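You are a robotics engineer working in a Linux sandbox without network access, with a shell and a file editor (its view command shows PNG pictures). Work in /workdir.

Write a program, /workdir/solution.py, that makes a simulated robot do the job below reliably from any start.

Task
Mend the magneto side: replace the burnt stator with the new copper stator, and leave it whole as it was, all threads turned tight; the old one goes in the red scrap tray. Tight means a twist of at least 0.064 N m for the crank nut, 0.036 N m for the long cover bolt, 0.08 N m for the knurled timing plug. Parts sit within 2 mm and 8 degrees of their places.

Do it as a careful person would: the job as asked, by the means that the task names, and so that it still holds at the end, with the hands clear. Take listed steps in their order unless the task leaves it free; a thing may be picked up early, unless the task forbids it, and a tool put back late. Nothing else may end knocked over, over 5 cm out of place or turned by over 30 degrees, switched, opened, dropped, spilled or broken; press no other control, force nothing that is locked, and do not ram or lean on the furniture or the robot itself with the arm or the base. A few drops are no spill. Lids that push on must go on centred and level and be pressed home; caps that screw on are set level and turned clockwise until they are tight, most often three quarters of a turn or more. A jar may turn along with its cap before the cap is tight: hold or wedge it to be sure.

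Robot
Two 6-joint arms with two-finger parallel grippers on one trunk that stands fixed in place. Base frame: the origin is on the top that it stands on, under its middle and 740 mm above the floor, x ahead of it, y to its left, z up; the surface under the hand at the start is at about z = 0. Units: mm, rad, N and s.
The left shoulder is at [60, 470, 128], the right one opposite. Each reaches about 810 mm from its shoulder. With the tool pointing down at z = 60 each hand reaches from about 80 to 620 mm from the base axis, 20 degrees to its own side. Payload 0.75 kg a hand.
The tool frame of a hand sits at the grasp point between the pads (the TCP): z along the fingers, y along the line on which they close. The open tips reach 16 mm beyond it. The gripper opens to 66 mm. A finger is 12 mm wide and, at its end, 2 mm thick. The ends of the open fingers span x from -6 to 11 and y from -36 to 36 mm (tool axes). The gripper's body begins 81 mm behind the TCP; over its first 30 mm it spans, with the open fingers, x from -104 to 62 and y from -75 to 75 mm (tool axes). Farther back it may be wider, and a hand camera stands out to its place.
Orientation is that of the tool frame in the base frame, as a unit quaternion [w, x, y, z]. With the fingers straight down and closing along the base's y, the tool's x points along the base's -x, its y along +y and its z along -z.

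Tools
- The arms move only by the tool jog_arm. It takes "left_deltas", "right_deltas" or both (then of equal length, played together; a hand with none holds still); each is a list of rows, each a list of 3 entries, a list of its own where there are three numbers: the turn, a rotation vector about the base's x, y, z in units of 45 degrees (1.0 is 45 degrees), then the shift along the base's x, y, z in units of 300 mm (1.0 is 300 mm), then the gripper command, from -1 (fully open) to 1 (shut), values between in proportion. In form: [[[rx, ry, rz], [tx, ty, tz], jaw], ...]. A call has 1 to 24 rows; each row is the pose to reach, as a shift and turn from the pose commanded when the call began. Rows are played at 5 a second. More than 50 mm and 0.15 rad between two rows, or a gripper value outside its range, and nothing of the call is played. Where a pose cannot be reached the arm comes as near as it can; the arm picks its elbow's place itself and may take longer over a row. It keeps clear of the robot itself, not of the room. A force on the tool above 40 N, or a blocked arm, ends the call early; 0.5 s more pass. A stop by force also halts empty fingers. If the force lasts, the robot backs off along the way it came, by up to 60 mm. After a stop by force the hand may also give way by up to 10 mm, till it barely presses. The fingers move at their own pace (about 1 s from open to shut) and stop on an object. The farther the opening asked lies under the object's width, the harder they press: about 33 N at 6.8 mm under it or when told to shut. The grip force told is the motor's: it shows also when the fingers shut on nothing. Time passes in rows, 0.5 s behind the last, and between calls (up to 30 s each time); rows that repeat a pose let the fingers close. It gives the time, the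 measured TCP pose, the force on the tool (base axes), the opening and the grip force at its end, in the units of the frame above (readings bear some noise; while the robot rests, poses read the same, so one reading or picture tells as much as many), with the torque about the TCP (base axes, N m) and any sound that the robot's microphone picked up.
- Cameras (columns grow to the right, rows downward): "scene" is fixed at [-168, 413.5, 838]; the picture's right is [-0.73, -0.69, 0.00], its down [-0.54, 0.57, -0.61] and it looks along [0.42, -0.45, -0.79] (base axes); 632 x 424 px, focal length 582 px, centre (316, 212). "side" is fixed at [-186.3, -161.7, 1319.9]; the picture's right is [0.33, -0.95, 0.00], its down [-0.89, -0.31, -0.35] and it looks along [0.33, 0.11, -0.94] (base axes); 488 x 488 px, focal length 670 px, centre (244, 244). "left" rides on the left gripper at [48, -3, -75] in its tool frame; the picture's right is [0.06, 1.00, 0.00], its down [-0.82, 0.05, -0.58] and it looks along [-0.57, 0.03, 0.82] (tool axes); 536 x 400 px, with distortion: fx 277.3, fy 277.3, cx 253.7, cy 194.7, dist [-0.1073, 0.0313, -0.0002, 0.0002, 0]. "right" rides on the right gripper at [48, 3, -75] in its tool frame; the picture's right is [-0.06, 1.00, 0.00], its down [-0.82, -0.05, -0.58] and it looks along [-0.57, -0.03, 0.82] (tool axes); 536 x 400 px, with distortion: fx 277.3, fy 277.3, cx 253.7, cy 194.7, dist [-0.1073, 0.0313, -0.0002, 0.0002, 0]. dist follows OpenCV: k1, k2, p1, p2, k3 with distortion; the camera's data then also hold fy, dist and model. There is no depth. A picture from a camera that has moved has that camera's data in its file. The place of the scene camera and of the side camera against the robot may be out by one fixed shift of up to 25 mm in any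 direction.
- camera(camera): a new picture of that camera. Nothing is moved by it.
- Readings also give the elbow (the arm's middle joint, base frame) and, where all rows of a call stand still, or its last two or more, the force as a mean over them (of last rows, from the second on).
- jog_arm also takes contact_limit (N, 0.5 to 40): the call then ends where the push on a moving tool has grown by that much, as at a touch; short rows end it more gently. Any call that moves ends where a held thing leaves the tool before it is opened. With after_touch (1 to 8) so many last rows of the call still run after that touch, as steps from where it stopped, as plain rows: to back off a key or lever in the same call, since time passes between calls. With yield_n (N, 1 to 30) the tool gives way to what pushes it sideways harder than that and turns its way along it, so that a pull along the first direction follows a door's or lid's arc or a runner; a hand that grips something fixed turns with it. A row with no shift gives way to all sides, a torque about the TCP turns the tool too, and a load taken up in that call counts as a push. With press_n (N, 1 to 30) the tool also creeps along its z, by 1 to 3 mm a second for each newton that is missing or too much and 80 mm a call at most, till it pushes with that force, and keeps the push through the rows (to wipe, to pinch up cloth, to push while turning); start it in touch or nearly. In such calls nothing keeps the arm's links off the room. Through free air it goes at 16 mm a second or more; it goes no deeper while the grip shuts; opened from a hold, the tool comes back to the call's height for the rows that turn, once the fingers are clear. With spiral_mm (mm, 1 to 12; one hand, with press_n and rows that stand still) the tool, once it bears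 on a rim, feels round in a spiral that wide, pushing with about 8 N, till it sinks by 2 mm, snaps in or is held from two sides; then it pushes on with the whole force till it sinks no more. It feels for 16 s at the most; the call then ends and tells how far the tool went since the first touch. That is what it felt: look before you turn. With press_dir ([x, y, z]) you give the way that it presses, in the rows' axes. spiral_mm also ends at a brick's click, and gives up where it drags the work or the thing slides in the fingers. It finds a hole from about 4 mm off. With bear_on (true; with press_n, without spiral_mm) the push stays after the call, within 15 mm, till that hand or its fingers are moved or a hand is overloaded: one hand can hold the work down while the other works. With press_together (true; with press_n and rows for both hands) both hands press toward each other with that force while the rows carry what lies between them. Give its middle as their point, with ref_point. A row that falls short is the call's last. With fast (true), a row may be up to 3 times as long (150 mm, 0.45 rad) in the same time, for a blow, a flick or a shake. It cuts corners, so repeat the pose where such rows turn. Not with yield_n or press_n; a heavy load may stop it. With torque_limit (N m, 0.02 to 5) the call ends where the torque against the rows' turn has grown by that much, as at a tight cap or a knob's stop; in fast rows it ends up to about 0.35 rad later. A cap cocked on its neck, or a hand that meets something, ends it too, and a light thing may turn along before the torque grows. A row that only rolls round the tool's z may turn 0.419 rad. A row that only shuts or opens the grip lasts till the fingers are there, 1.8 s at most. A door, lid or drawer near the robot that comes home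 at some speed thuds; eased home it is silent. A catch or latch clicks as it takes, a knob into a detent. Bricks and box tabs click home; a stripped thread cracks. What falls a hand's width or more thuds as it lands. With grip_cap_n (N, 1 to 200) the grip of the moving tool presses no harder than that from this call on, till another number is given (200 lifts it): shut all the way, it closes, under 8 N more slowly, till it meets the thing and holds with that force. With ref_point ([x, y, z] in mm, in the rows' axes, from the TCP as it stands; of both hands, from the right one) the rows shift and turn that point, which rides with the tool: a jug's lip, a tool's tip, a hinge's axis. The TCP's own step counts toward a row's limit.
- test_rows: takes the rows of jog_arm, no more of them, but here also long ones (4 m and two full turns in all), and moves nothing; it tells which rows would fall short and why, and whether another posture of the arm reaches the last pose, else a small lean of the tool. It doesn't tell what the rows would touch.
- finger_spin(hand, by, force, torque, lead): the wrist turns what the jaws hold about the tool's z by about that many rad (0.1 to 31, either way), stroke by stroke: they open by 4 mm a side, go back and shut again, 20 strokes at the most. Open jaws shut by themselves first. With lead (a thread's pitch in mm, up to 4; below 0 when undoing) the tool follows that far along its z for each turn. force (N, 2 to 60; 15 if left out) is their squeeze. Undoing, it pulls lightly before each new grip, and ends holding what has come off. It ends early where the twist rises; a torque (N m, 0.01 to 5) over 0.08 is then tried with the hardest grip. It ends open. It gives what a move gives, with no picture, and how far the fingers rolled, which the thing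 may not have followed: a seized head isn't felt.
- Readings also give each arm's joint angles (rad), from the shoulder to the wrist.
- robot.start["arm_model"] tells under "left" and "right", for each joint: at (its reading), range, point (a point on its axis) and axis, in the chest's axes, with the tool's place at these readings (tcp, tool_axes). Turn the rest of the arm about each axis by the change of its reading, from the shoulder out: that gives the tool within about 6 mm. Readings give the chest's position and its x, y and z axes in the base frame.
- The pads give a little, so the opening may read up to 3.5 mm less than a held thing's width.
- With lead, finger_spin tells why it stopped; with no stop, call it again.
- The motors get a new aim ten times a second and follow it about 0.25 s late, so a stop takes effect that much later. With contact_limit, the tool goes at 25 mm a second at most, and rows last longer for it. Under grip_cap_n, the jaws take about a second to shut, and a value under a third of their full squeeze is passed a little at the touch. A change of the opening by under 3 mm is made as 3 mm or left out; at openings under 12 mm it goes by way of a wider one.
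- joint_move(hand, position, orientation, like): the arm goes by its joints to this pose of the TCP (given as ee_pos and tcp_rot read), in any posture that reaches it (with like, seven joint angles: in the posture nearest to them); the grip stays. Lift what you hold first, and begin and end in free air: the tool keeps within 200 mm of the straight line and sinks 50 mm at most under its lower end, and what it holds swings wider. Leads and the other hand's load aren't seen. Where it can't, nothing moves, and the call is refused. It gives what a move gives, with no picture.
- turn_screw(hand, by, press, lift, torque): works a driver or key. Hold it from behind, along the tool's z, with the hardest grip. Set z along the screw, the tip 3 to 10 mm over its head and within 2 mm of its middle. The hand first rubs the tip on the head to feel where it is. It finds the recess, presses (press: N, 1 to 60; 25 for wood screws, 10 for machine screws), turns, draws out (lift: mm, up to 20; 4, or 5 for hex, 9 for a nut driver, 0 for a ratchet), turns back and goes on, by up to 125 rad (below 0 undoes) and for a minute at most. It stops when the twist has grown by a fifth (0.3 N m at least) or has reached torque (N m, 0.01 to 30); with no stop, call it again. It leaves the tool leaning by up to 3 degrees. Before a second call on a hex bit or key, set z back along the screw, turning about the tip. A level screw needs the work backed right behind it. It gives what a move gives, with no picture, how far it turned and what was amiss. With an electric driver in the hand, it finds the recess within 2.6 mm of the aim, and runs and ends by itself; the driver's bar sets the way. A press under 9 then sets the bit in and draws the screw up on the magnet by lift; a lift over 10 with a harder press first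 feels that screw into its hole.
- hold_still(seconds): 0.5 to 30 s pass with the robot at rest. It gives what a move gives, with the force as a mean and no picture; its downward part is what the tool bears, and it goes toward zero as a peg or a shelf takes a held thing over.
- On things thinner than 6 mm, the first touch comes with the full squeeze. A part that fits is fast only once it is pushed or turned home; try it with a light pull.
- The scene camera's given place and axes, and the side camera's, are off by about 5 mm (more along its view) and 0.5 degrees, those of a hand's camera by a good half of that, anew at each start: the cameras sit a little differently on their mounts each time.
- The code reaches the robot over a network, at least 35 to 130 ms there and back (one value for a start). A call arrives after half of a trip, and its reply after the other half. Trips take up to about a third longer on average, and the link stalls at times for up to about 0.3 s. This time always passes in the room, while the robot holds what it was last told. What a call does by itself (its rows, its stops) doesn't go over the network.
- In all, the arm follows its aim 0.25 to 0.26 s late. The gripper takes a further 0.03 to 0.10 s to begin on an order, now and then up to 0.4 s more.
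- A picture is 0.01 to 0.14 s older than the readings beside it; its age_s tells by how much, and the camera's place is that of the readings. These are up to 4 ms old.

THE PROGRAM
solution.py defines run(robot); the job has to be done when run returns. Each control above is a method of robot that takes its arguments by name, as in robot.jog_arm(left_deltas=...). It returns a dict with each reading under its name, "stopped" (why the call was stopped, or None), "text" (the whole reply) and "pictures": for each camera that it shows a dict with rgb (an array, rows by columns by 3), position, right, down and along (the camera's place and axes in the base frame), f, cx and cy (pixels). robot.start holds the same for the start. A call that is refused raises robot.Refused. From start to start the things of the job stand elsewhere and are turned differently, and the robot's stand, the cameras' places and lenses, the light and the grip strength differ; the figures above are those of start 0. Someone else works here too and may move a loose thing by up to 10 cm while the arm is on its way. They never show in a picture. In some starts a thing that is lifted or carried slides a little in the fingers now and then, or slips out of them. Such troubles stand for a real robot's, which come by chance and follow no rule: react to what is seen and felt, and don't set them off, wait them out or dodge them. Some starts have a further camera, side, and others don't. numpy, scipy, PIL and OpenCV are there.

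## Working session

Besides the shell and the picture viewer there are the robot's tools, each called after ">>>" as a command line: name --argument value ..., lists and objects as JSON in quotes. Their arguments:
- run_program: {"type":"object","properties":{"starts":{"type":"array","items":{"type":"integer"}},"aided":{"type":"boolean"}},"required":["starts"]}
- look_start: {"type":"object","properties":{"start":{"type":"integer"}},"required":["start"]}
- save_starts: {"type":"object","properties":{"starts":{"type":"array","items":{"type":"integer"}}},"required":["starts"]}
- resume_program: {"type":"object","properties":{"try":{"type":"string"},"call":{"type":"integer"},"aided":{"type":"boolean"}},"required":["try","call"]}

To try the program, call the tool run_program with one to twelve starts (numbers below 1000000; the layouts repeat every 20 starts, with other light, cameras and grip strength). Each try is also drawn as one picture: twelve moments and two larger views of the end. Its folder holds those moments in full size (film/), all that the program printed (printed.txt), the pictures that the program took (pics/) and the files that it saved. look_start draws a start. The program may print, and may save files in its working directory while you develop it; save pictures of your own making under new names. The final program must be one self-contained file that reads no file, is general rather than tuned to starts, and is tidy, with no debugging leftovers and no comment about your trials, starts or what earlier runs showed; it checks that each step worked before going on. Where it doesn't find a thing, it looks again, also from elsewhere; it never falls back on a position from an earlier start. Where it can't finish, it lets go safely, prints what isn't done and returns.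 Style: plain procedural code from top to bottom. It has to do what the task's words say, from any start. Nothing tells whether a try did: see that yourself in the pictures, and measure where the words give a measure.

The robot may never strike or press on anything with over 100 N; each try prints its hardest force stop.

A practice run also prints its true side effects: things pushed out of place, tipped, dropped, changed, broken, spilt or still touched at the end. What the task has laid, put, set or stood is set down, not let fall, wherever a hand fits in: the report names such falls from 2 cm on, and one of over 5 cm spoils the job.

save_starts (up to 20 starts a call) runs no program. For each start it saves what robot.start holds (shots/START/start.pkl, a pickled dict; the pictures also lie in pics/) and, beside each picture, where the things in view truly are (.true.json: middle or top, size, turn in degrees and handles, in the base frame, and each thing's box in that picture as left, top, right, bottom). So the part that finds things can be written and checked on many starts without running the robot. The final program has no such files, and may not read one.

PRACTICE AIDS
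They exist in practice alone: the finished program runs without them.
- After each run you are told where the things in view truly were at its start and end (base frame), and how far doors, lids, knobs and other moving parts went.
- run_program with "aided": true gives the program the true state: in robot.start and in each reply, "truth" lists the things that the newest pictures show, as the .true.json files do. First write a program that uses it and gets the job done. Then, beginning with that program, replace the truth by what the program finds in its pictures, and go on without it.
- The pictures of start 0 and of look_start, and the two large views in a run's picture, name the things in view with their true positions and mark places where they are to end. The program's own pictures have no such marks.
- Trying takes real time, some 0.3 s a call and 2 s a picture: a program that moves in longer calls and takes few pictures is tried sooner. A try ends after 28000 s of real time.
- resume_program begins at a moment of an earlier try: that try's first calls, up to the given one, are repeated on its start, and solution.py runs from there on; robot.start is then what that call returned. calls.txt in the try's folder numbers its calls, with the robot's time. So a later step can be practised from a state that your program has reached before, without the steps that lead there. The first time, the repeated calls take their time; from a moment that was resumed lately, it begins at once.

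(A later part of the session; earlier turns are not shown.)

```bash
cd /workdir; cat src/10_head.py src/30_vision.py
```

```text
"""Replace the burnt stator on the magneto side of the engine.

Each arm is first calibrated against the engine with its hand camera. Then the bolts, cover, nut,
washer and flywheel come off and are parked on free bench, the stators are swapped, and all goes
back in reverse order, with the twist of every thread measured.

Places are in the engine's frame: the origin is on the crank axis at the height of the bench, z is
up and the sprocket lies toward -y. Lengths are in mm; angles are in rad unless said otherwise.
"""
from itertools import permutations
from types import SimpleNamespace as Record

import cv2
import numpy as np

UP = np.array([0.0, 0.0, 1.0])
FLAT = np.array([1.0, 1.0, 0.0])
DOWN = np.diag([-1.0, 1.0, -1.0])
DEG = np.pi / 180

world = Record()


class Stuck(Exception):
    """The job cannot be carried on."""


class Lost(Exception):
    """A part is no longer where it was thought to be, and has to be picked up anew."""


# ---------------------------------------------------------------- geometry

def turn(vector):
    """The rotation matrix of a rotation vector."""
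    return cv2.Rodrigues(np.array(vector, float))[0]


def quaternion(R):
    """The unit quaternion [w, x, y, z] of a rotation matrix."""
    skew = [R[2, 1] - R[1, 2], R[0, 2] - R[2, 0], R[1, 0] - R[0, 1]]
    table = np.empty((4, 4))
    table[0, 0] = 1 + np.trace(R)
    table[0, 1:] = table[1:, 0] = skew
    table[1:, 1:] = R + R.T + (1 - np.trace(R)) * np.eye(3)
    row = table[np.argmax(np.diag(table))]
    return row / np.linalg.norm(row) * (1 if row[0] >= 0 else -1)


def turn_vector(R):
    """The rotation vector of a rotation matrix."""
    w, *axis = quaternion(R)
    size = np.linalg.norm(axis)
    return np.array(axis) * 2 * np.arctan2(size, w) / max(size, 1e-12)


def from_quaternion(wxyz):
    size = np.linalg.norm(wxyz[1:])
    return turn(np.array(wxyz[1:]) * 2 * np.arctan2(size, wxyz[0]) / max(size, 1e-12))


def nearest_rotation(matrix):
    u, _, vt = np.linalg.svd(matrix)
    return u @ vt


def spin(angle):
    return turn(angle * UP)


def heading(vector):
    return np.arctan2(vector[1], vector[0])


def wrap(angle, period=2 * np.pi):
    return (angle + period / 2) % period - period / 2


def polar(radius, degrees, z=0.0):
    return np.array([radius * np.cos(degrees * DEG), radius * np.sin(degrees * DEG), z])


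def span(vector):
    """The level length of a vector."""
    return np.hypot(vector[0], vector[1])


def ramp(value, low, high):
    return np.clip((value - low) / (high - low), 0, 1)


# ---------------------------------------------------------------- pictures

# Edges are sought in three channels: brightness, red against green, yellow against blue.
CHANNELS = np.array([[0.35, 0.5, 0.15], [1.6, -1.6, 0], [0.5, 0.5, -1]], np.float32)
ANY, BRIGHT, DARK = (0, 0, 0), (1, 0, 0), (-1, 0, 0)
BENCH, METAL, COPPER, RED, GREEN, YELLOW, EDGES = range(7)


def camera_place(picture):
    axes = np.array([picture['right'], picture['down'], picture['along']]).T
    return nearest_rotation(axes), np.array(picture['position'], float)


def make_shot(picture, camera, R, t, learn):
    """A picture with its place, its edge channels and, for each material, how well each pixel fits it."""
    rgb = np.array(picture['rgb'], np.float32)
    level = np.log(cv2.GaussianBlur(rgb, (0, 0), 1.0) + 8)
    red, blue = level[..., 0] - level[..., 1], level[..., 2] - level[..., 1]
    greenish = (red + blue < -0.16) & (red < 0.05) & (blue < -0.03) & (level[..., 1] > 4.0)
    tints = world.tints.setdefault(camera, [(-0.1, -0.17)])
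    if learn and greenish.sum() > 8000:
        tints += [(np.median(red[greenish]), np.median(blue[greenish]))] * 2
    bench_red, bench_blue = np.median(tints, 0)
    red, blue = red - bench_red, blue - bench_blue
    materials = np.dstack([
        ramp(blue, 0.10, 0.05) * ramp(blue, -0.16, -0.10) * ramp(red, 0.36, 0.26) * ramp(red, -0.25, -0.15),
        ramp(red + blue, 0.06, 0.15) * ramp(blue, -0.08, -0.02) * ramp(red, 0.45, 0.35),
        ramp(red, 0.3, 0.5) * ramp(blue, -0.1, -0.3),
        ramp(red, 0.5, 0.8) * ramp(blue, -0.5, -0.35),
        ramp(red, -0.15, -0.35),
        ramp(red, 0.1, 0.2) * ramp(blue, -0.25, -0.5)]).astype(np.float32)
    return Record(R=R, t=t, focal=np.array([picture['f'], picture.get('fy', picture['f'])]),
                  centre=np.array([picture['cx'], picture['cy']]), dist=picture.get('dist', np.zeros(5)),
                  channels=cv2.GaussianBlur(rgb / 255, (0, 0), 0.7) @ CHANNELS.T, materials=materials,
                  tint=np.dstack([red, blue]).astype(np.float32), clear=np.ones(rgb.shape[:2], np.float32))


def without(shot, *outlines):
    """A picture in which the hulls of these sets of points are not looked at."""
    clear = shot.clear.copy()
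    for points in outlines:
        cv2.fillConvexPoly(clear, cv2.convexHull(np.int32(project(shot, points))), 0)
    return Record(**{**vars(shot), 'clear': clear})


def fixed_shot(picture, camera):
    R, t = camera_place(picture)
    return make_shot(picture, camera, world.axes.T @ R, (t - world.origin) @ world.axes, True)


def shoot(arm, learn=False):
    """A picture from a hand."""
    picture = call('camera', camera=arm.name)['pictures'][arm.name]
    shot = make_shot(picture, arm.name, *lens_pose(arm, arm.q, arm.calibration), learn)
    shot.arm, shot.q, shot.width = arm, arm.q, arm.width
    mask_fingers(shot, *pose(arm), 7 if len(arm.views) > 5 else 21)
    return shot


def mask_fingers(shot, p, R, margin):
    height, width = shot.clear.shape
    for way in (-1, 1):
        inner, outer, along_inner, along_outer = finger_edges(way, shot.width)
        corners = np.array([inner + 60 * along_inner, inner, outer, outer + 38 * along_outer])
        root, *middle, knuckle = project(shot, corners @ R.T + p)
        border = width / 2 + way * width
        outline = [[root[0], height], root, *middle, knuckle, [border, knuckle[1] + way * 18], [border, height]]
        cv2.fillPoly(shot.clear, [np.round(outline).astype(np.int32)], 0)
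    shot.clear = cv2.erode(shot.clear, np.ones((margin, margin), np.uint8))


def finger_edges(way, width):
    """A fingertip's far inner and near outer corner and the ways of their edges, in the tool frame."""
    return (np.array([-1.76, way * width / 2, 16]), np.array([8.16, way * (width / 2 + 1.86), 16]),
            np.array([-0.352, way * 0.097, -1]), np.array([0.201, way * 0.435, -1]))


def project(shot, points):
    """The pixels of points; those behind or far beside the camera land outside the picture."""
    seen = (points - shot.t) @ shot.R
    xy = seen[..., :2] / np.maximum(seen[..., 2:], 1)
    xy /= np.maximum(1, np.linalg.norm(xy, axis=-1, keepdims=True) / 2)
    k1, k2, p1, p2 = shot.dist[:4]
    r2 = (xy ** 2).sum(-1, keepdims=True)
    xy = xy * (1 + k1 * r2 + k2 * r2 ** 2) + 2 * xy[..., :1] * xy[..., 1:] * [p1, p2] + (r2 + 2 * xy ** 2) * [p2, p1]
    return xy * shot.focal + shot.centre


def sample(image, pixels, blend=cv2.INTER_LINEAR):
    """An image's values at these pixels; zero outside it."""
    flat = pixels.reshape(-1, 2).astype(np.float32)
    rows = np.pad(flat, ((0, -len(flat) % 256), (0, 0))).reshape(-1, 256, 2)
    values = cv2.remap(image, rows, None, blend).reshape((-1,) + image.shape[2:])
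    return values[:len(flat)].reshape(pixels.shape[:-1] + image.shape[2:])


def level_grid(middle, half, step, z):
    """Points of a level square round a middle, indexed by x and then y."""
    offsets = np.arange(-half, half + 1) * step
    x, y = np.meshgrid(middle[0] + offsets, middle[1] + offsets, indexing='ij')
    return np.dstack([x, y, np.full(x.shape, float(z))])


def edge_field(shot, pixels):
    """The direction of the edge at each of a grid of pixels, as a complex number of twice its angle."""
    image = sample(shot.channels, pixels)
    slope = cv2.Sobel(image, -1, 0, 1, scale=0.25) + 1j * cv2.Sobel(image, -1, 1, 0, scale=0.25)
    field = (slope ** 2).sum(2) / ((np.abs(slope) ** 2).sum(2) + 0.02 ** 2)
    return field * cv2.erode(sample(shot.clear, pixels), np.ones((3, 3)))


def search(shot, patches, near, radius, step, yaws, count=1):
    """The likeliest places and yaws, with their scores, of a thing given as (rows, material, weight) patches."""
    half = int(np.ceil(radius / step))
    size, pad = 2 * half + 1, int(max(span(rows.T).max() for rows, _, _ in patches) / step) + 1
    scores, full = np.zeros((len(yaws), size, size), np.float32), 0
    for rows, material, weight in patches:
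        pixels = project(shot, level_grid(near, half + pad, step, near[2] + rows[0, 2]))
        if material == EDGES:
            layers = edge_field(shot, pixels) * np.exp(-2j * np.pi * np.arange(12) / 12)[:, None, None]
        else:
            layers = [cv2.GaussianBlur(sample((shot.materials[..., material] - 0.4) * shot.clear, pixels), (0, 0), 0.7)]
        layers = [np.float32(layer.real * weight / len(rows)) for layer in layers]
        full += weight if material == EDGES else max(0.6 * weight, -0.4 * weight)
        for total, yaw in zip(scores, yaws):
            cells = np.rint((rows[:, :3] @ spin(yaw).T)[:, :2] / step).astype(int) + pad
            ways = np.rint((rows[:, -1] + yaw) / np.pi * len(layers)).astype(int) % len(layers)
            for (i, j), way in zip(cells, ways):
                total += layers[way][i:i + size, j:j + size]
    best, guesses = scores.max(0) / full, []
    for _ in range(count):
        i, j = np.unravel_index(best.argmax(), best.shape)
        guesses.append(Record(score=best[i, j], R=spin(yaws[scores[:, i, j].argmax()]),
                              t=near + np.array([i - half, j - half, 0]) * step))
        cv2.circle(best, (int(j), int(i)), int(12 / step), -1, -1)
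    return guesses


def edge_patches(outline, R=np.eye(3)):
    """An outline, turned so and seen from above, as patches of points and edge directions: one for each height."""
    points, _, tangents, _ = (rows @ R.T for rows in outline(250 * UP @ R))
    rows = np.c_[points, heading(tangents.T) + np.pi / 2][np.abs(tangents[:, 2]) < 0.8]
    levels = np.round(rows[:, 2] / 4)
    return [(rows[levels == level], EDGES, np.mean(levels == level)) for level in np.unique(levels)]


def find_edges(shot, points, normals, tangents, contrast, within):
    """For each model point the strongest fitting edge near it: its pixel, its normal, whether seen and found."""
    pixels = project(shot, points)
    along = project(shot, points + 0.1 * tangents) - pixels
    along /= np.linalg.norm(along, axis=1)[:, None] + 1e-12
    across = along[:, ::-1] * [1, -1]
    across *= np.sign(((project(shot, points + 0.1 * normals) - pixels) * across).sum(1))[:, None]
    offsets = np.arange(-within - 1, within + 1.01, 0.5)
    strips = (pixels[:, None, None] + offsets[:, None, None] * across[:, None, None]
              + np.array([-1.2, 0, 1.2])[:, None] * along[:, None, None])
    profile = sample(shot.channels, strips, cv2.INTER_CUBIC).mean(2)
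    fall, offsets = profile[:, :-2] - profile[:, 2:], offsets[1:-1]
    signed = np.maximum(0, np.einsum('nsc,nc->ns', fall, contrast))
    strength = np.where(np.any(contrast, axis=1)[:, None], signed, np.linalg.norm(fall, axis=2))
    peaks = (strength[:, 1:-1] > strength[:, :-2]) & (strength[:, 1:-1] >= strength[:, 2:])
    merit = peaks * strength[:, 1:-1] / (1 + (offsets[1:-1] / within) ** 2)
    k, each = merit.argmax(1) + 1, np.arange(len(points))
    before, peak, after = strength[each, k - 1], strength[each, k], strength[each, k + 1]
    shift = offsets[k] + np.clip(0.25 * (before - after) / np.minimum(before - 2 * peak + after, -1e-9), -0.5, 0.5)
    edges = pixels + shift[:, None] * across
    inside = np.all((pixels > within + 2) & (pixels < np.array(shot.clear.shape[::-1]) - within - 3), axis=1)
    seen = inside & (sample(shot.clear, pixels) > 0.9)
    return edges, across, seen, seen & (merit.max(1) > 0) & (peak > 0.01) & (sample(shot.clear, edges) > 0.5)


def fit(shot, outline, R0, t0, spread, ranges=(6, 4, 3, 2, 2)):
    """Move a thing from its guessed pose, within the given spread, until its outline lies on the edges."""
    R, t, stiffness = R0, t0, 1 / np.array(spread) ** 2
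    for within in ranges:
        points, normals, tangents, contrast = outline((shot.t - t) @ R)
        edges, across, seen, found = find_edges(shot, points @ R.T + t, normals @ R.T, tangents @ R.T, contrast, within)
        for _ in range(3):
            levers = points @ R.T
            pixels = project(shot, levers + t)
            miss = ((pixels - edges) * across).sum(1)
            slope = np.array([((project(shot, levers + t + 0.01 * axis) - pixels) * across).sum(1) / 0.01
                              for axis in np.eye(3)]).T
            J = np.hstack([slope, np.cross(levers, slope)])
            weight = found / (1 + (miss / (within / 3.5)) ** 2) / (within / 3) ** 2
            information = J.T @ (J * weight[:, None])
            strayed = np.r_[t - t0, turn_vector(R @ R0.T)]
            step = -np.linalg.solve(information + np.diag(stiffness), J.T @ (weight * miss) + stiffness * strayed)
            R, t = turn(step[3:]) @ R, t + step[:3]
    count = int((found & (np.abs(miss) < 1)).sum())
    return Record(R=R, t=t, information=information, count=count, share=count / max(seen.sum(), 1),
                  whole=count / len(points))


# ---------------------------------------------------------------- shapes of the things

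# An outline gives the edges of a thing that can be seen from an eye, both in the thing's own frame.

def circle(radius, z, count, middle=(0, 0)):
    return np.array([polar(radius, degrees, z) for degrees in np.arange(count) * 360 / count]) + [*middle[:2], 0]


def rim(radius, z, count, contrast=ANY, middle=(0, 0)):
    """Rows of point, outward normal, tangent and contrast for a level circle."""
    normals = circle(1, 0, count)
    return np.hstack([circle(radius, z, count, middle), normals, np.cross(UP, normals), np.tile(contrast, (count, 1))])


def side(a, b, count, contrast=ANY, normal=None):
    """The same for a straight edge, which has the thing on its left unless a normal is given."""
    a, b = np.array(a, float), np.array(b, float)
    tangent = (b - a) / np.linalg.norm(b - a)
    normal = np.cross(tangent, UP) if normal is None else normal
    return np.array([[*(a + (b - a) * (i + 0.5) / count), *normal, *tangent, *contrast] for i in range(count)])


def square(half, z):
    """The same for the middle parts of the sides of a level square."""
    return np.vstack([side(R @ [half, -0.7 * half, z], R @ [half, 0.7 * half, z], 8)
                      for R in (spin(degrees * DEG) for degrees in range(0, 360, 90))])


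def facing(rows, eye):
    """For each row, how much its side is turned toward the eye: the sine of that angle."""
    sight = eye - rows[:, :3]
    return (sight * rows[:, 3:6]).sum(1) / np.linalg.norm(sight, axis=1)


def far_side(rows, eye):
    return rows[facing(rows, eye) < 0.05]


def near_side(rows, eye, slack=0.05):
    return rows[facing(rows, eye) > slack]


def visible(edges, eye, posts=()):
    """Split rows into their four parts, without those that upright posts (x, y, radius, low, high) hide."""
    rows = np.vstack(edges)
    for x, y, radius, low, high in posts:
        sight, off = eye - rows[:, :3], rows[:, :2] - [x, y]
        first, last = (np.clip((z - rows[:, 2]) / sight[:, 2], 0, 1) for z in (low, high))
        share = np.clip(-(off * sight[:, :2]).sum(1) / (sight[:, :2] ** 2).sum(1), first, last)
        rows = rows[(rows[:, 2] > high - 2) | (span((off + share[:, None] * sight[:, :2]).T) > radius)]
    return np.hsplit(rows, 4)


CASE = np.array([(-91.73, 55.82), (-93.71, -60.08), (-73.65, -149.88), (-19.83, -177.96), (61.73, -171.92),
                 (95.77, -60.16), (91.58, 61.77), (34.38, 99.97), (-30.09, 99.57)])
SWITCH, SPROCKET, COIL = (-45, -125), (25, -132), (58, 0)
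DOWELS = [(-70.21, 40.44), (64.0, 49.68)]
CASE_POSTS = [(*SPROCKET, 28, 62, 72), (*SPROCKET, 14, 62, 84), (*SWITCH, 11, 52, 71)]
OPEN_POSTS = [(0, 0, 51, 56, 82), (0, 0, 15, 82, 110), (*COIL, 12, 50, 78)]
BOLTS = [polar(80, degrees) for degrees in (92, 212, 332)]
CASE_RIM = np.vstack([side([*a, 0], [*b, 0], 4) for a, b in zip(CASE, np.roll(CASE, -1, 0))])
ENGINE_PATCHES = [(CASE_RIM[:, :3] - 10 * CASE_RIM[:, 3:6] + 50 * UP, METAL, 2),
                  (CASE_RIM[:, :3] + 14 * CASE_RIM[:, 3:6] + 35 * UP, METAL, -2),
                  (circle(4, 72, 4, SWITCH), GREEN, 1), (circle(10, 85, 8, SPROCKET), YELLOW, 1)]


def beyond_case(points):
    """How far points lie outside the case's outline; below zero within it."""
    return (points @ CASE_RIM[:, 3:6].T - (CASE_RIM[:, :3] * CASE_RIM[:, 3:6]).sum(1)).max(-1)


def case_edges(eye):
    """The case shows its upper rim on the far side and its lower rim on the near side."""
    edges = [far_side(rim(9.61, 72.77, 16, (0, -1, 0), SWITCH), eye),
             far_side(rim(12.18, 86, 20, (0, 0, 1), SPROCKET), eye), rim(6.96, 86.9, 14, (0.3, 0, -1), SPROCKET)]
    edges += [rim(3.75, 53.9, 10, DARK, hole) for hole in ((-75.22, -85.03), (69.85, -98.28), (49.77, -160.24))]
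    for a, b in zip(CASE, np.roll(CASE, -1, 0)):
        length = np.linalg.norm(b - a)
        along = (b - a) / length
        outward = np.array([along[1], -along[0]])
        toward = (eye[:2] - a) @ outward
        if not -8 < toward < 25:
            z, out = (21.9, 1.49 * outward) if toward > 0 else (48.7, 0)
            edges.append(side([*(a + 7 * along + out), z], [*(b - 7 * along + out), z], int(length / 5), (0.3, 1, 0)))
    return edges


def closed_engine_outline(eye):
    edges = case_edges(eye) + [far_side(rim(68.96, 113.4, 60), eye), rim(14.68, 138.96, 24)]
    posts = [(0, 0, 70, 52, 110), (0, 0, 22, 117, 128), (0, 0, 16, 128, 139)]
    posts += [(*at, 10, 52, 75) for at in DOWELS] + [(*bolt[:2], 9, 52, 124) for bolt in BOLTS]
    return visible(edges + [rim(5.19, 124, 12, ANY, bolt) for bolt in BOLTS], eye, CASE_POSTS + posts)


def open_engine_outline(eye):
    edges = case_edges(eye) + [rim(71.26, 60.35, 60, (0, -1, 0)), rim(66.85, 60.35, 60, (0, 1, 0))]
    edges += [rim(3.25, 59.73, 10, DARK, bolt) for bolt in BOLTS] + [rim(3.32, 70.19, 10, DARK, at) for at in DOWELS]
    return visible(edges, eye, CASE_POSTS + OPEN_POSTS)


def cover_outline(eye):
    return visible([far_side(rim(68.96, 53.4, 60), eye), rim(14.68, 78.96, 24)], eye)


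def loose_heads_outline(eye):
    return visible([rim(5.19, 73, 12, ANY, bolt) for bolt in BOLTS], eye)


def flywheel_outline(eye):
    edges = [rim(49.76, 24.72, 60, (0, 0, 1)), rim(24.02, 27.54, 30, (-0.3, 0, -1))]
    edges += [rim(2.37, 27.96, 6, BRIGHT, polar(20.06, degrees)) for degrees in range(0, 360, 60)]
    for way in (-1, 1):
        edges += [rim(3.66, 24.72, 12, (-0.5, 0, -1), (way * 33.12, 0)),
                  side([way * 2.13, -31, 24.72], [way * 2.13, -46, 24.72], 12, (0.3, 0, -1), (way, 0, 0))]
    return visible(edges, eye, [(0, 0, 15, 28, 38), (0, 0, 6, 38, 54)])


def stator_outline(eye):
    edges = [rim(16.45, 11.12, 24), rim(21.89, 11.12, 30)]
    edges += [rim(4.68, 12.1, 10, ANY, polar(26.11, degrees)) for degrees in (60, 180, 300)]
    for degrees in range(30, 360, 60):
        R = spin(degrees * DEG)
        for way, radius in ((1, 39.28), (-1, 35.99)):
            edges += [side(R @ [radius, -way * 9, 12.74], R @ [radius, way * 9, 12.74], 7, BRIGHT),
                      side(R @ [25, way * 7.42, 7.83], R @ [34, way * 7.42, 7.83], 4, ANY, R @ [0, way, 0])]
    return visible(edges, eye)


def nut_outline(eye):
    """The nut is known from all sides, since it tumbles if it falls."""
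    corners, flange, above = circle(9.94, 11.1, 6), rim(10.65, 0.8, 30), eye[2] / np.linalg.norm(eye)
    hexagon = np.vstack([side(a, b, 5) for a, b in zip(corners, np.roll(corners, -1, 0))])
    edges = [hexagon if above > 0.1 else near_side(hexagon, eye, -0.4 * above),
             flange if above < -0.1 else near_side(flange, eye)]
    if abs(above) > 0.3:
        edges.append(rim(5.32, 11.1 * (above > 0), 20, DARK))
    if abs(above) < 0.7:
        edges += [near_side(side(at, at - 8 * UP, 5, ANY, at * FLAT / 10), eye, -0.3) for at in corners]
    return visible(edges, eye)


def washer_outline(eye):
    metal, hole = (0.1, 1, -0.6), (-0.1, -1, 0.6)
    edges = [far_side(rim(12.4, 2.4, 36, metal), eye), near_side(rim(12.4, 0.3, 36, metal), eye),
             far_side(rim(5.4, 0.3, 20, hole), eye), near_side(rim(5.4, 2.4, 20, hole), eye)]
    return visible(edges, eye)


def finger_outline(width):
    edges = []
    for way in (-1, 1):
        inner, outer, along_inner, along_outer = finger_edges(way, width)
        edges += [side(outer + 2 * along_outer, outer + 18 * along_outer, 10, DARK, UP),
                  side(inner + [1, 0, 0], inner + [9, 0, 0], 6, DARK, (0, -way, 0)),
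                  side(inner + 2 * along_inner, inner + 25 * along_inner, 10, DARK, (0, -way, 0))]
    return lambda eye: visible(edges, eye)
```

```bash
cd /workdir; cat src/40_calib.py src/45_bench.py
```

```text
# ---------------------------------------------------------------- finding the engine and calibrating the arms

FREE_SIGHT = np.array([-np.sin(15 * DEG), 0, np.cos(15 * DEG)])
# Views of the engine: the point looked at, the distance, the roll and the outward lean in degrees.
CALIBRATION_VIEWS = [((0, -40, 60), 330, 0, 10), ((0, -20, 60), 300, -0.6, 30), ((5, -30, 60), 280, -1.3, 0),
                     ((5, -30, 60), 280, 1.3, 0), ((10, -50, 60), 230, 0.6, 0), ((0, -10, 60), 240, 2.6, 0),
                     ((0, -10, 60), 240, -2.6, 0)]


def overlook(arm, degrees, radius=240, z=320):
    """Swing to a high place on the arm's own side, at this bearing from straight ahead toward the middle."""
    p = shoulder(arm) + polar(radius, -arm.side * degrees, z) @ world.axes
    swing(arm, readings_for(arm, p, upright(arm, p)))


def leaning(arm, p, R):
    """These tool axes, leant outward as far as it takes to keep the elbow well bent at p."""
    across = np.cross(UP, p - shoulder(arm)) / reach(arm, p)
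    for degrees in range(0, 60, 2):
        leant = turn(-across * degrees * DEG) @ R
        if stretch(arm, p, leant) < 570:
            break
    return leant


def view_pose(arm, target, distance, angle, lean=0):
    """A tool pose whose camera sees the target in the part of its picture that is free of the fingers."""
    across = np.cross(UP, target - shoulder(arm)) / reach(arm, target)
    for degrees in range(lean, 60, 2):
        R = turn(-across * degrees * DEG) @ upright(arm, target, angle)
        p = target - R @ (distance * FREE_SIGHT + arm.lens_t)
        if np.allclose(leaning(arm, p, R), R):
            break
    return p, R


def engine_in(shot, near, radius, yaws):
    """The closed engine in a picture whose own place is known only roughly."""
    guess = search(shot, ENGINE_PATCHES, near, radius, 4, yaws * DEG)[0]
    scale = shot.focal[0] / np.linalg.norm(shot.t - guess.t)
    spread, ranges = [15, 15, 15] + [0.01 if scale < 0.85 else 0.06] * 2 + [0.06], (8, 6, 4, 3, 2, 2)
    fits = [fit(shot, closed_engine_outline, spin(degrees * DEG) @ guess.R, guess.t + z * UP, spread, ranges)
            for degrees in (-4, 0, 4) for z in (0, 10)]
    return max(fits, key=lambda found: found.count)


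def find_engine(start):
    """Set the frame of all places on the engine, from the first picture that shows it."""
    def pictures():
        yield from (fixed_shot(picture, name) for name, picture in start['pictures'].items() if 'dist' not in picture)
        for arm in world.arms:
            overlook(arm, 0)
        yield fixed_shot(call('camera', camera='scene')['pictures']['scene'], 'scene')
        for arm in world.arms:
            for degrees in (40, 70):
                overlook(arm, degrees, 400)
                yield shoot(arm, True)
            overlook(arm, 0)

    for shot in pictures():
        found = engine_in(shot, np.array([250.0, 0, 0]), 250, np.arange(0, 360, 3))
        if found.share > 0.75 and found.count > 100:
            world.origin, world.axes = found.t * FLAT, spin(heading(found.R[:, 0]))
            return
    raise Stuck('the engine was not found')


def sight_engine(arm):
    """Take a picture, fit the engine in it and let that improve the arm's calibration. None if it does not fit."""
    shot = shoot(arm, len(arm.views) < 6)
    guess, spread = Record(R=np.eye(3), t=np.zeros(3)), [5] * 3 + [0.03] * 3
    if len(arm.views) < 4:
        guess = engine_in(shot, np.zeros(3), 90, np.arange(-12, 13, 2))
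    found = fit(shot, world.outline, guess.R, guess.t, spread, (5, 3, 2, 2))
    note('sight', arm.name, len(arm.views), found.count, round(found.share, 2), found.t, turn_vector(found.R) / DEG)
    if found.count < 45 or found.share < 0.55:
        return None
    doubt = np.linalg.inv(found.information + np.diag(1 / np.array(spread) ** 2)) * 2
    whitener = np.linalg.inv(np.linalg.cholesky(doubt + np.diag([0.25 ** 2] * 3 + [0.0012 ** 2] * 3)))
    arm.views.append((arm.q, shot.R.T @ found.R, (found.t - shot.t) @ shot.R, whitener))
    recalibrate(arm)
    return shot


def recalibrate(arm):
    """Find the calibration with which all views, and above all the newest, put the engine at the origin."""
    def misses(calibration):
        rows = []
        for q, R_seen, t_seen, whitener in arm.views:
            R, t = lens_pose(arm, q, calibration)
            rows.append(whitener @ np.r_[R @ t_seen + t, turn_vector(R @ R_seen)])
        return np.array(rows)

    for round_ in range(4):
        miss = misses(arm.calibration)
        J = np.array([(misses(arm.calibration + 1e-4 * step) - miss).ravel() / 1e-4 for step in np.diag(arm.spread)]).T
        weight = np.repeat(1 / (1 + (miss ** 2).sum(1) / 25 * (round_ > 0)), 6)
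        weight[-6:] *= max(1, len(miss) / 3)
        strayed = (arm.calibration - arm.expected) / arm.spread
        step = np.linalg.solve(J.T @ (J * weight[:, None]) + np.eye(18), J.T @ (weight * miss.ravel()) + strayed)
        arm.calibration = arm.calibration - step * arm.spread


def measure_fingers(arm, shots):
    """Views of the engine do not tell how far the fingertips lie before the camera; their own edges do."""
    shifts = []
    for shot in shots:
        shot = Record(**{**vars(shot), 'clear': np.ones_like(shot.clear)})
        shot.R, shot.t = turn(arm.calibration[LENS_TURN]) @ arm.lens_R, arm.lens_t + arm.calibration[LENS_SHIFT]
        fits = [fit(shot, finger_outline(shot.width), np.eye(3), z * UP, [0.5, 0.5, 4] + [1e-4] * 3, (5, 3, 2))
                for z in (-5, 0, 5)]
        best = max(fits, key=lambda found: found.count)
        if best.share > 0.6:
            shifts.append(best.t)
    note('fingers', arm.name, len(shifts), np.median(shifts, 0), np.std(shifts, 0))
    if not shifts:
        raise Stuck(f'the {arm.name} camera does not show its fingers')
    arm.expected[8], arm.spread[8] = arm.calibration[8] - np.median(shifts, 0)[2], 0.05
    recalibrate(arm)


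def calibrate(arm):
    """Look at the engine from several sides until the arm's errors are known. Gives the pictures."""
    shots = []
    for attempt in range(2):
        for target, distance, angle, lean in CALIBRATION_VIEWS:
            p, R = view_pose(arm, np.array(target) + attempt * 20 * UP, distance, angle, lean)
            if clears_pole(p, R):
                swing(arm, readings_for(arm, p, R))
                shots.append(sight_engine(arm))
        shots = [shot for shot in shots if shot]
        if len(shots) >= 6:
            measure_fingers(arm, shots)
            return shots
    raise Stuck(f'the {arm.name} camera does not get a clear view of the engine')


def begin(robot):
    world.robot, world.tints, world.outline, world.snapped = robot, {}, closed_engine_outline, False
    world.origin, world.axes = np.zeros(3), np.eye(3)
    world.arms = [make_arm(robot.start, name) for name in ('left', 'right')]
    take_readings(robot.start)
    for arm in world.arms:
        swing(arm, arm.q)


# ---------------------------------------------------------------- the bench, and ways across it

CELL, CELLS = 5, 150
GRID = level_grid(np.zeros(2), CELLS, CELL, 0)
CRANK = np.zeros(3)
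FIXED_POSTS = CASE_POSTS + OPEN_POSTS[1:] + [(*at, 6, 50, 70) for at in DOWELS]
WORK_AREA = (GRID[..., 0] < 410) & (np.abs(GRID[..., 1] + 40) < 620)
FROM_ENGINE = np.float32(np.maximum(beyond_case(GRID), 0))


def distance_from(mask):
    return cv2.distanceTransform((~mask).astype(np.uint8), cv2.DIST_L2, 5) * CELL


def around(middle):
    """The distance of each cell of the map from a place."""
    return span((GRID - middle).T).T


def off_way(point, end):
    """How far a point lies beside the straight way from the crank to an end. Either may be the whole map."""
    share = np.clip((point * end * FLAT).sum(-1) / ((end * end * FLAT).sum(-1) + 1), 0, 1)
    return span((point - share[..., None] * end).T).T


def on_map(values, points):
    return sample(values, points[..., 1::-1] / CELL + CELLS)


def map_bench(shots):
    """Map how far each place lies from any thing (room) and from tall things (headroom)."""
    tint, weight = 0, 1e-9
    for shot in shots:
        shot.R, shot.t = lens_pose(shot.arm, shot.q, shot.arm.calibration)
        pixels = project(shot, GRID)
        share = sample(shot.clear, pixels) * (shot.t[2] / np.linalg.norm(GRID - shot.t, axis=2)) ** 10
        tint, weight = tint + sample(shot.tint, pixels) * share[..., None], weight + share
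    red, blue = cv2.GaussianBlur(tint / weight[..., None], (0, 0), 1).transpose(2, 0, 1)
    grey = (blue + 0.25 * red > 0.06) & (red < 0.45) | (weight < 1e-3)
    bases = np.any([around(shoulder(arm)) < 110 for arm in world.arms], 0)
    ahead = (GRID - pole()) @ world.axes[0] > 40
    large = distance_from(~(grey & ahead & (FROM_ENGINE > 20))) > 45
    tall = (distance_from(large) < 46) | bases | (around(pole()) < POLE_RADIUS) | ~WORK_AREA
    world.stains, world.headroom = cv2.GaussianBlur(red, (0, 0), 4), distance_from(tall)
    world.room = distance_from(grey | (red - 0.5 * blue > 0.24) | (FROM_ENGINE < 10) | tall)


def crowding(p, R, part):
    """How much the hand is hemmed in at this pose by things other than the part: 0 when it is well clear."""
    points = np.vstack([finger_corners(p, R, part.opening), body_corners(p + 30 * R[:, 2], R)])
    z = points[:, 2]
    posts = [(*other.t[:2], radius, 0, other.t[2] + top) for other in other_parts(part)
             if other.placed or other.mounted for radius, top in other.tiers]
    gaps = [np.maximum(span((points - [x, y, 0]).T) - radius, z - top) for x, y, radius, _, top in posts + FIXED_POSTS]
    gaps += [np.maximum(beyond_case(points), z - 45), np.maximum(np.abs(span(points.T) - 70) - 3, z - 60)]
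    unknown = np.maximum(on_map(world.room, points), z - 55)
    return (ramp(np.min(gaps + [unknown], 0), 6, -6).sum() / 2 + 3 * ramp(np.array(gaps), 1, -3).sum()
            + 4 * ramp(on_map(world.headroom, points).min(), 30, 0))


def plan_spots(arm, parts, ways):
    """Places for these parts in turn: near the engine, with room for the hand and away from where others pass."""
    margin = np.minimum(world.headroom - 105, 480 - around(shoulder(arm)))
    drawbacks = 0.03 * around(CRANK) + 10 * ramp(off_way(world.tray, GRID), 130, 80) + 20 * np.maximum(world.stains, 0)
    drawbacks += 5 * ramp(world.room, 110, 40)
    plan = Record(arm=arm, spots=[], merit=-0.05 * reach(arm, CRANK))
    for part in parts:
        fits, merit = np.minimum(margin, world.room - max(part.radius + 10, 40)), -drawbacks
        for other, spot in plan.spots:
            apart = max(other.radius + part.radius + 25, other.radius + 50, part.radius + 50)
            fits = np.minimum(fits, around(spot) - apart)
            merit -= 0.15 * other.top * ramp(off_way(spot, GRID), other.radius + 60, other.radius)
        for end in ways + [spot for _, spot in plan.spots]:
            merit -= 0.15 * part.top * ramp(off_way(GRID, end), part.radius + 60, part.radius)
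        merit += np.minimum(fits, 15) + 2 * np.minimum(fits, 0)
        best = np.unravel_index(merit.argmax(), merit.shape)
        plan.spots.append((part, GRID[best]))
        plan.merit += merit[best] if fits[best] > -12 else -np.inf
    return plan


def choose_spots(parts, ways):
    """Settle which arm works at the crank and where it puts the parts that are to go back."""
    arms = [arm for arm in world.arms if reach(arm, CRANK) < 505 or arm is nearest_arm(CRANK)]
    plans = [plan_spots(arm, order, ways) for arm in arms for order in permutations(parts)]
    plan = max(plans, key=lambda plan: plan.merit)
    if plan.merit == -np.inf:
        raise Stuck('there is no room on the bench for the parts')
    world.arm = plan.arm
    for part, spot in plan.spots:
        part.spot = spot
    note('spots', plan.arm.name, plan.merit, *[f'{part.name} {spot[:2]}' for part, spot in plan.spots])


def detour(arm, start, end):
    """The places to pass between two places so as to keep away from tall things: none or one."""
    def cost(*places):
        legs = [(on_map(world.headroom, np.linspace(a, b, 20)), span(b - a)) for a, b in zip(places, places[1:])]
        return sum(length * np.mean(1 + (np.maximum(125 - gaps, 0) / 15) ** 2) for gaps, length in legs)

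    limit = max(reach(arm, start), reach(arm, end))
    vias = level_grid((start + end) / 2, 4, 40, end[2]).reshape(-1, 3)
    ways = [[]] + [[via] for via in vias if 200 < reach(arm, via) < limit]
    return min(ways, key=lambda way: cost(start, *way, end) + 60 * len(way))


def hang(part, R):
    """How far a part that is so turned reaches below its origin."""
    return part.radius * span(R[:, 2]) + part.top * max(-R[2, 2], 0)


def clear_height(part, R):
    """The height at which a tool that is so turned carries the part over all low things."""
    axes = R @ part.grip.R.T
    return 118 + max(part.overhang + hang(part, axes) + axes[2] @ part.grip.p, 16)


def travel(arm, p, R):
    """Rise above all low things, cross over to a pose and come down to it. Ends where something is in the way."""
    for other in world.arms:
        if other is not arm:
            park(other)
    here, axes = pose(arm)
    legs = [(p, R, 35)]
    if span(p - here) > 12:
        z = max(clear_height(arm.held, axes), clear_height(arm.held, R)) if arm.held else 180
        start, above = (at * FLAT + max(z, at[2]) * UP for at in (here, p))
        rolled = readings_for(arm, p, R)[5]
        legs = ([(start, leaning(arm, start, axes), 25)] * int(here[2] < z - 3)
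                + [(via, leaning(arm, via, upright(arm, via, rolled)), 35) for via in detour(arm, start, above)]
                + [(above, leaning(arm, above, R), 35)] * int(above[2] > p[2] + 10) + legs)
    for leg in legs:
        if glide(arm, *leg)['stopped']:
            break


def park(arm):
    if not arm.parked:
        p = shoulder(arm) + polar(240, 0, 320) @ world.axes
        here, axes = pose(arm)
        if here[2] < 170:
            glide(arm, here * FLAT + 180 * UP, leaning(arm, here * FLAT + 180 * UP, axes), 25)
        for via in detour(arm, pose(arm)[0], p) + [p]:
            glide(arm, via, leaning(arm, via, upright(arm, via)), 45)
        arm.parked = True


def look_at(arm, target, distance, angle, retreat):
    """A picture of a place from above. Where the hand has no room, it is taken from nearer to the retreat."""
    for share in np.linspace(0, 1, 9):
        for more in (0, 0.6, -0.6, 1.2, -1.2, 1.8, -1.8):
            aim = target + (retreat - target) * share
            p, R = view_pose(arm, aim, distance, np.clip(angle + more, -ROLL_END, ROLL_END))
            fits = on_map(world.headroom, body_corners(p, R)).min() > 10 and clears_pole(p, R)
            if fits and reach(arm, p) > 190 and stretch(arm, p, R) < 590:
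                travel(arm, p, R)
                return shoot(arm)
    return shoot(arm)
```

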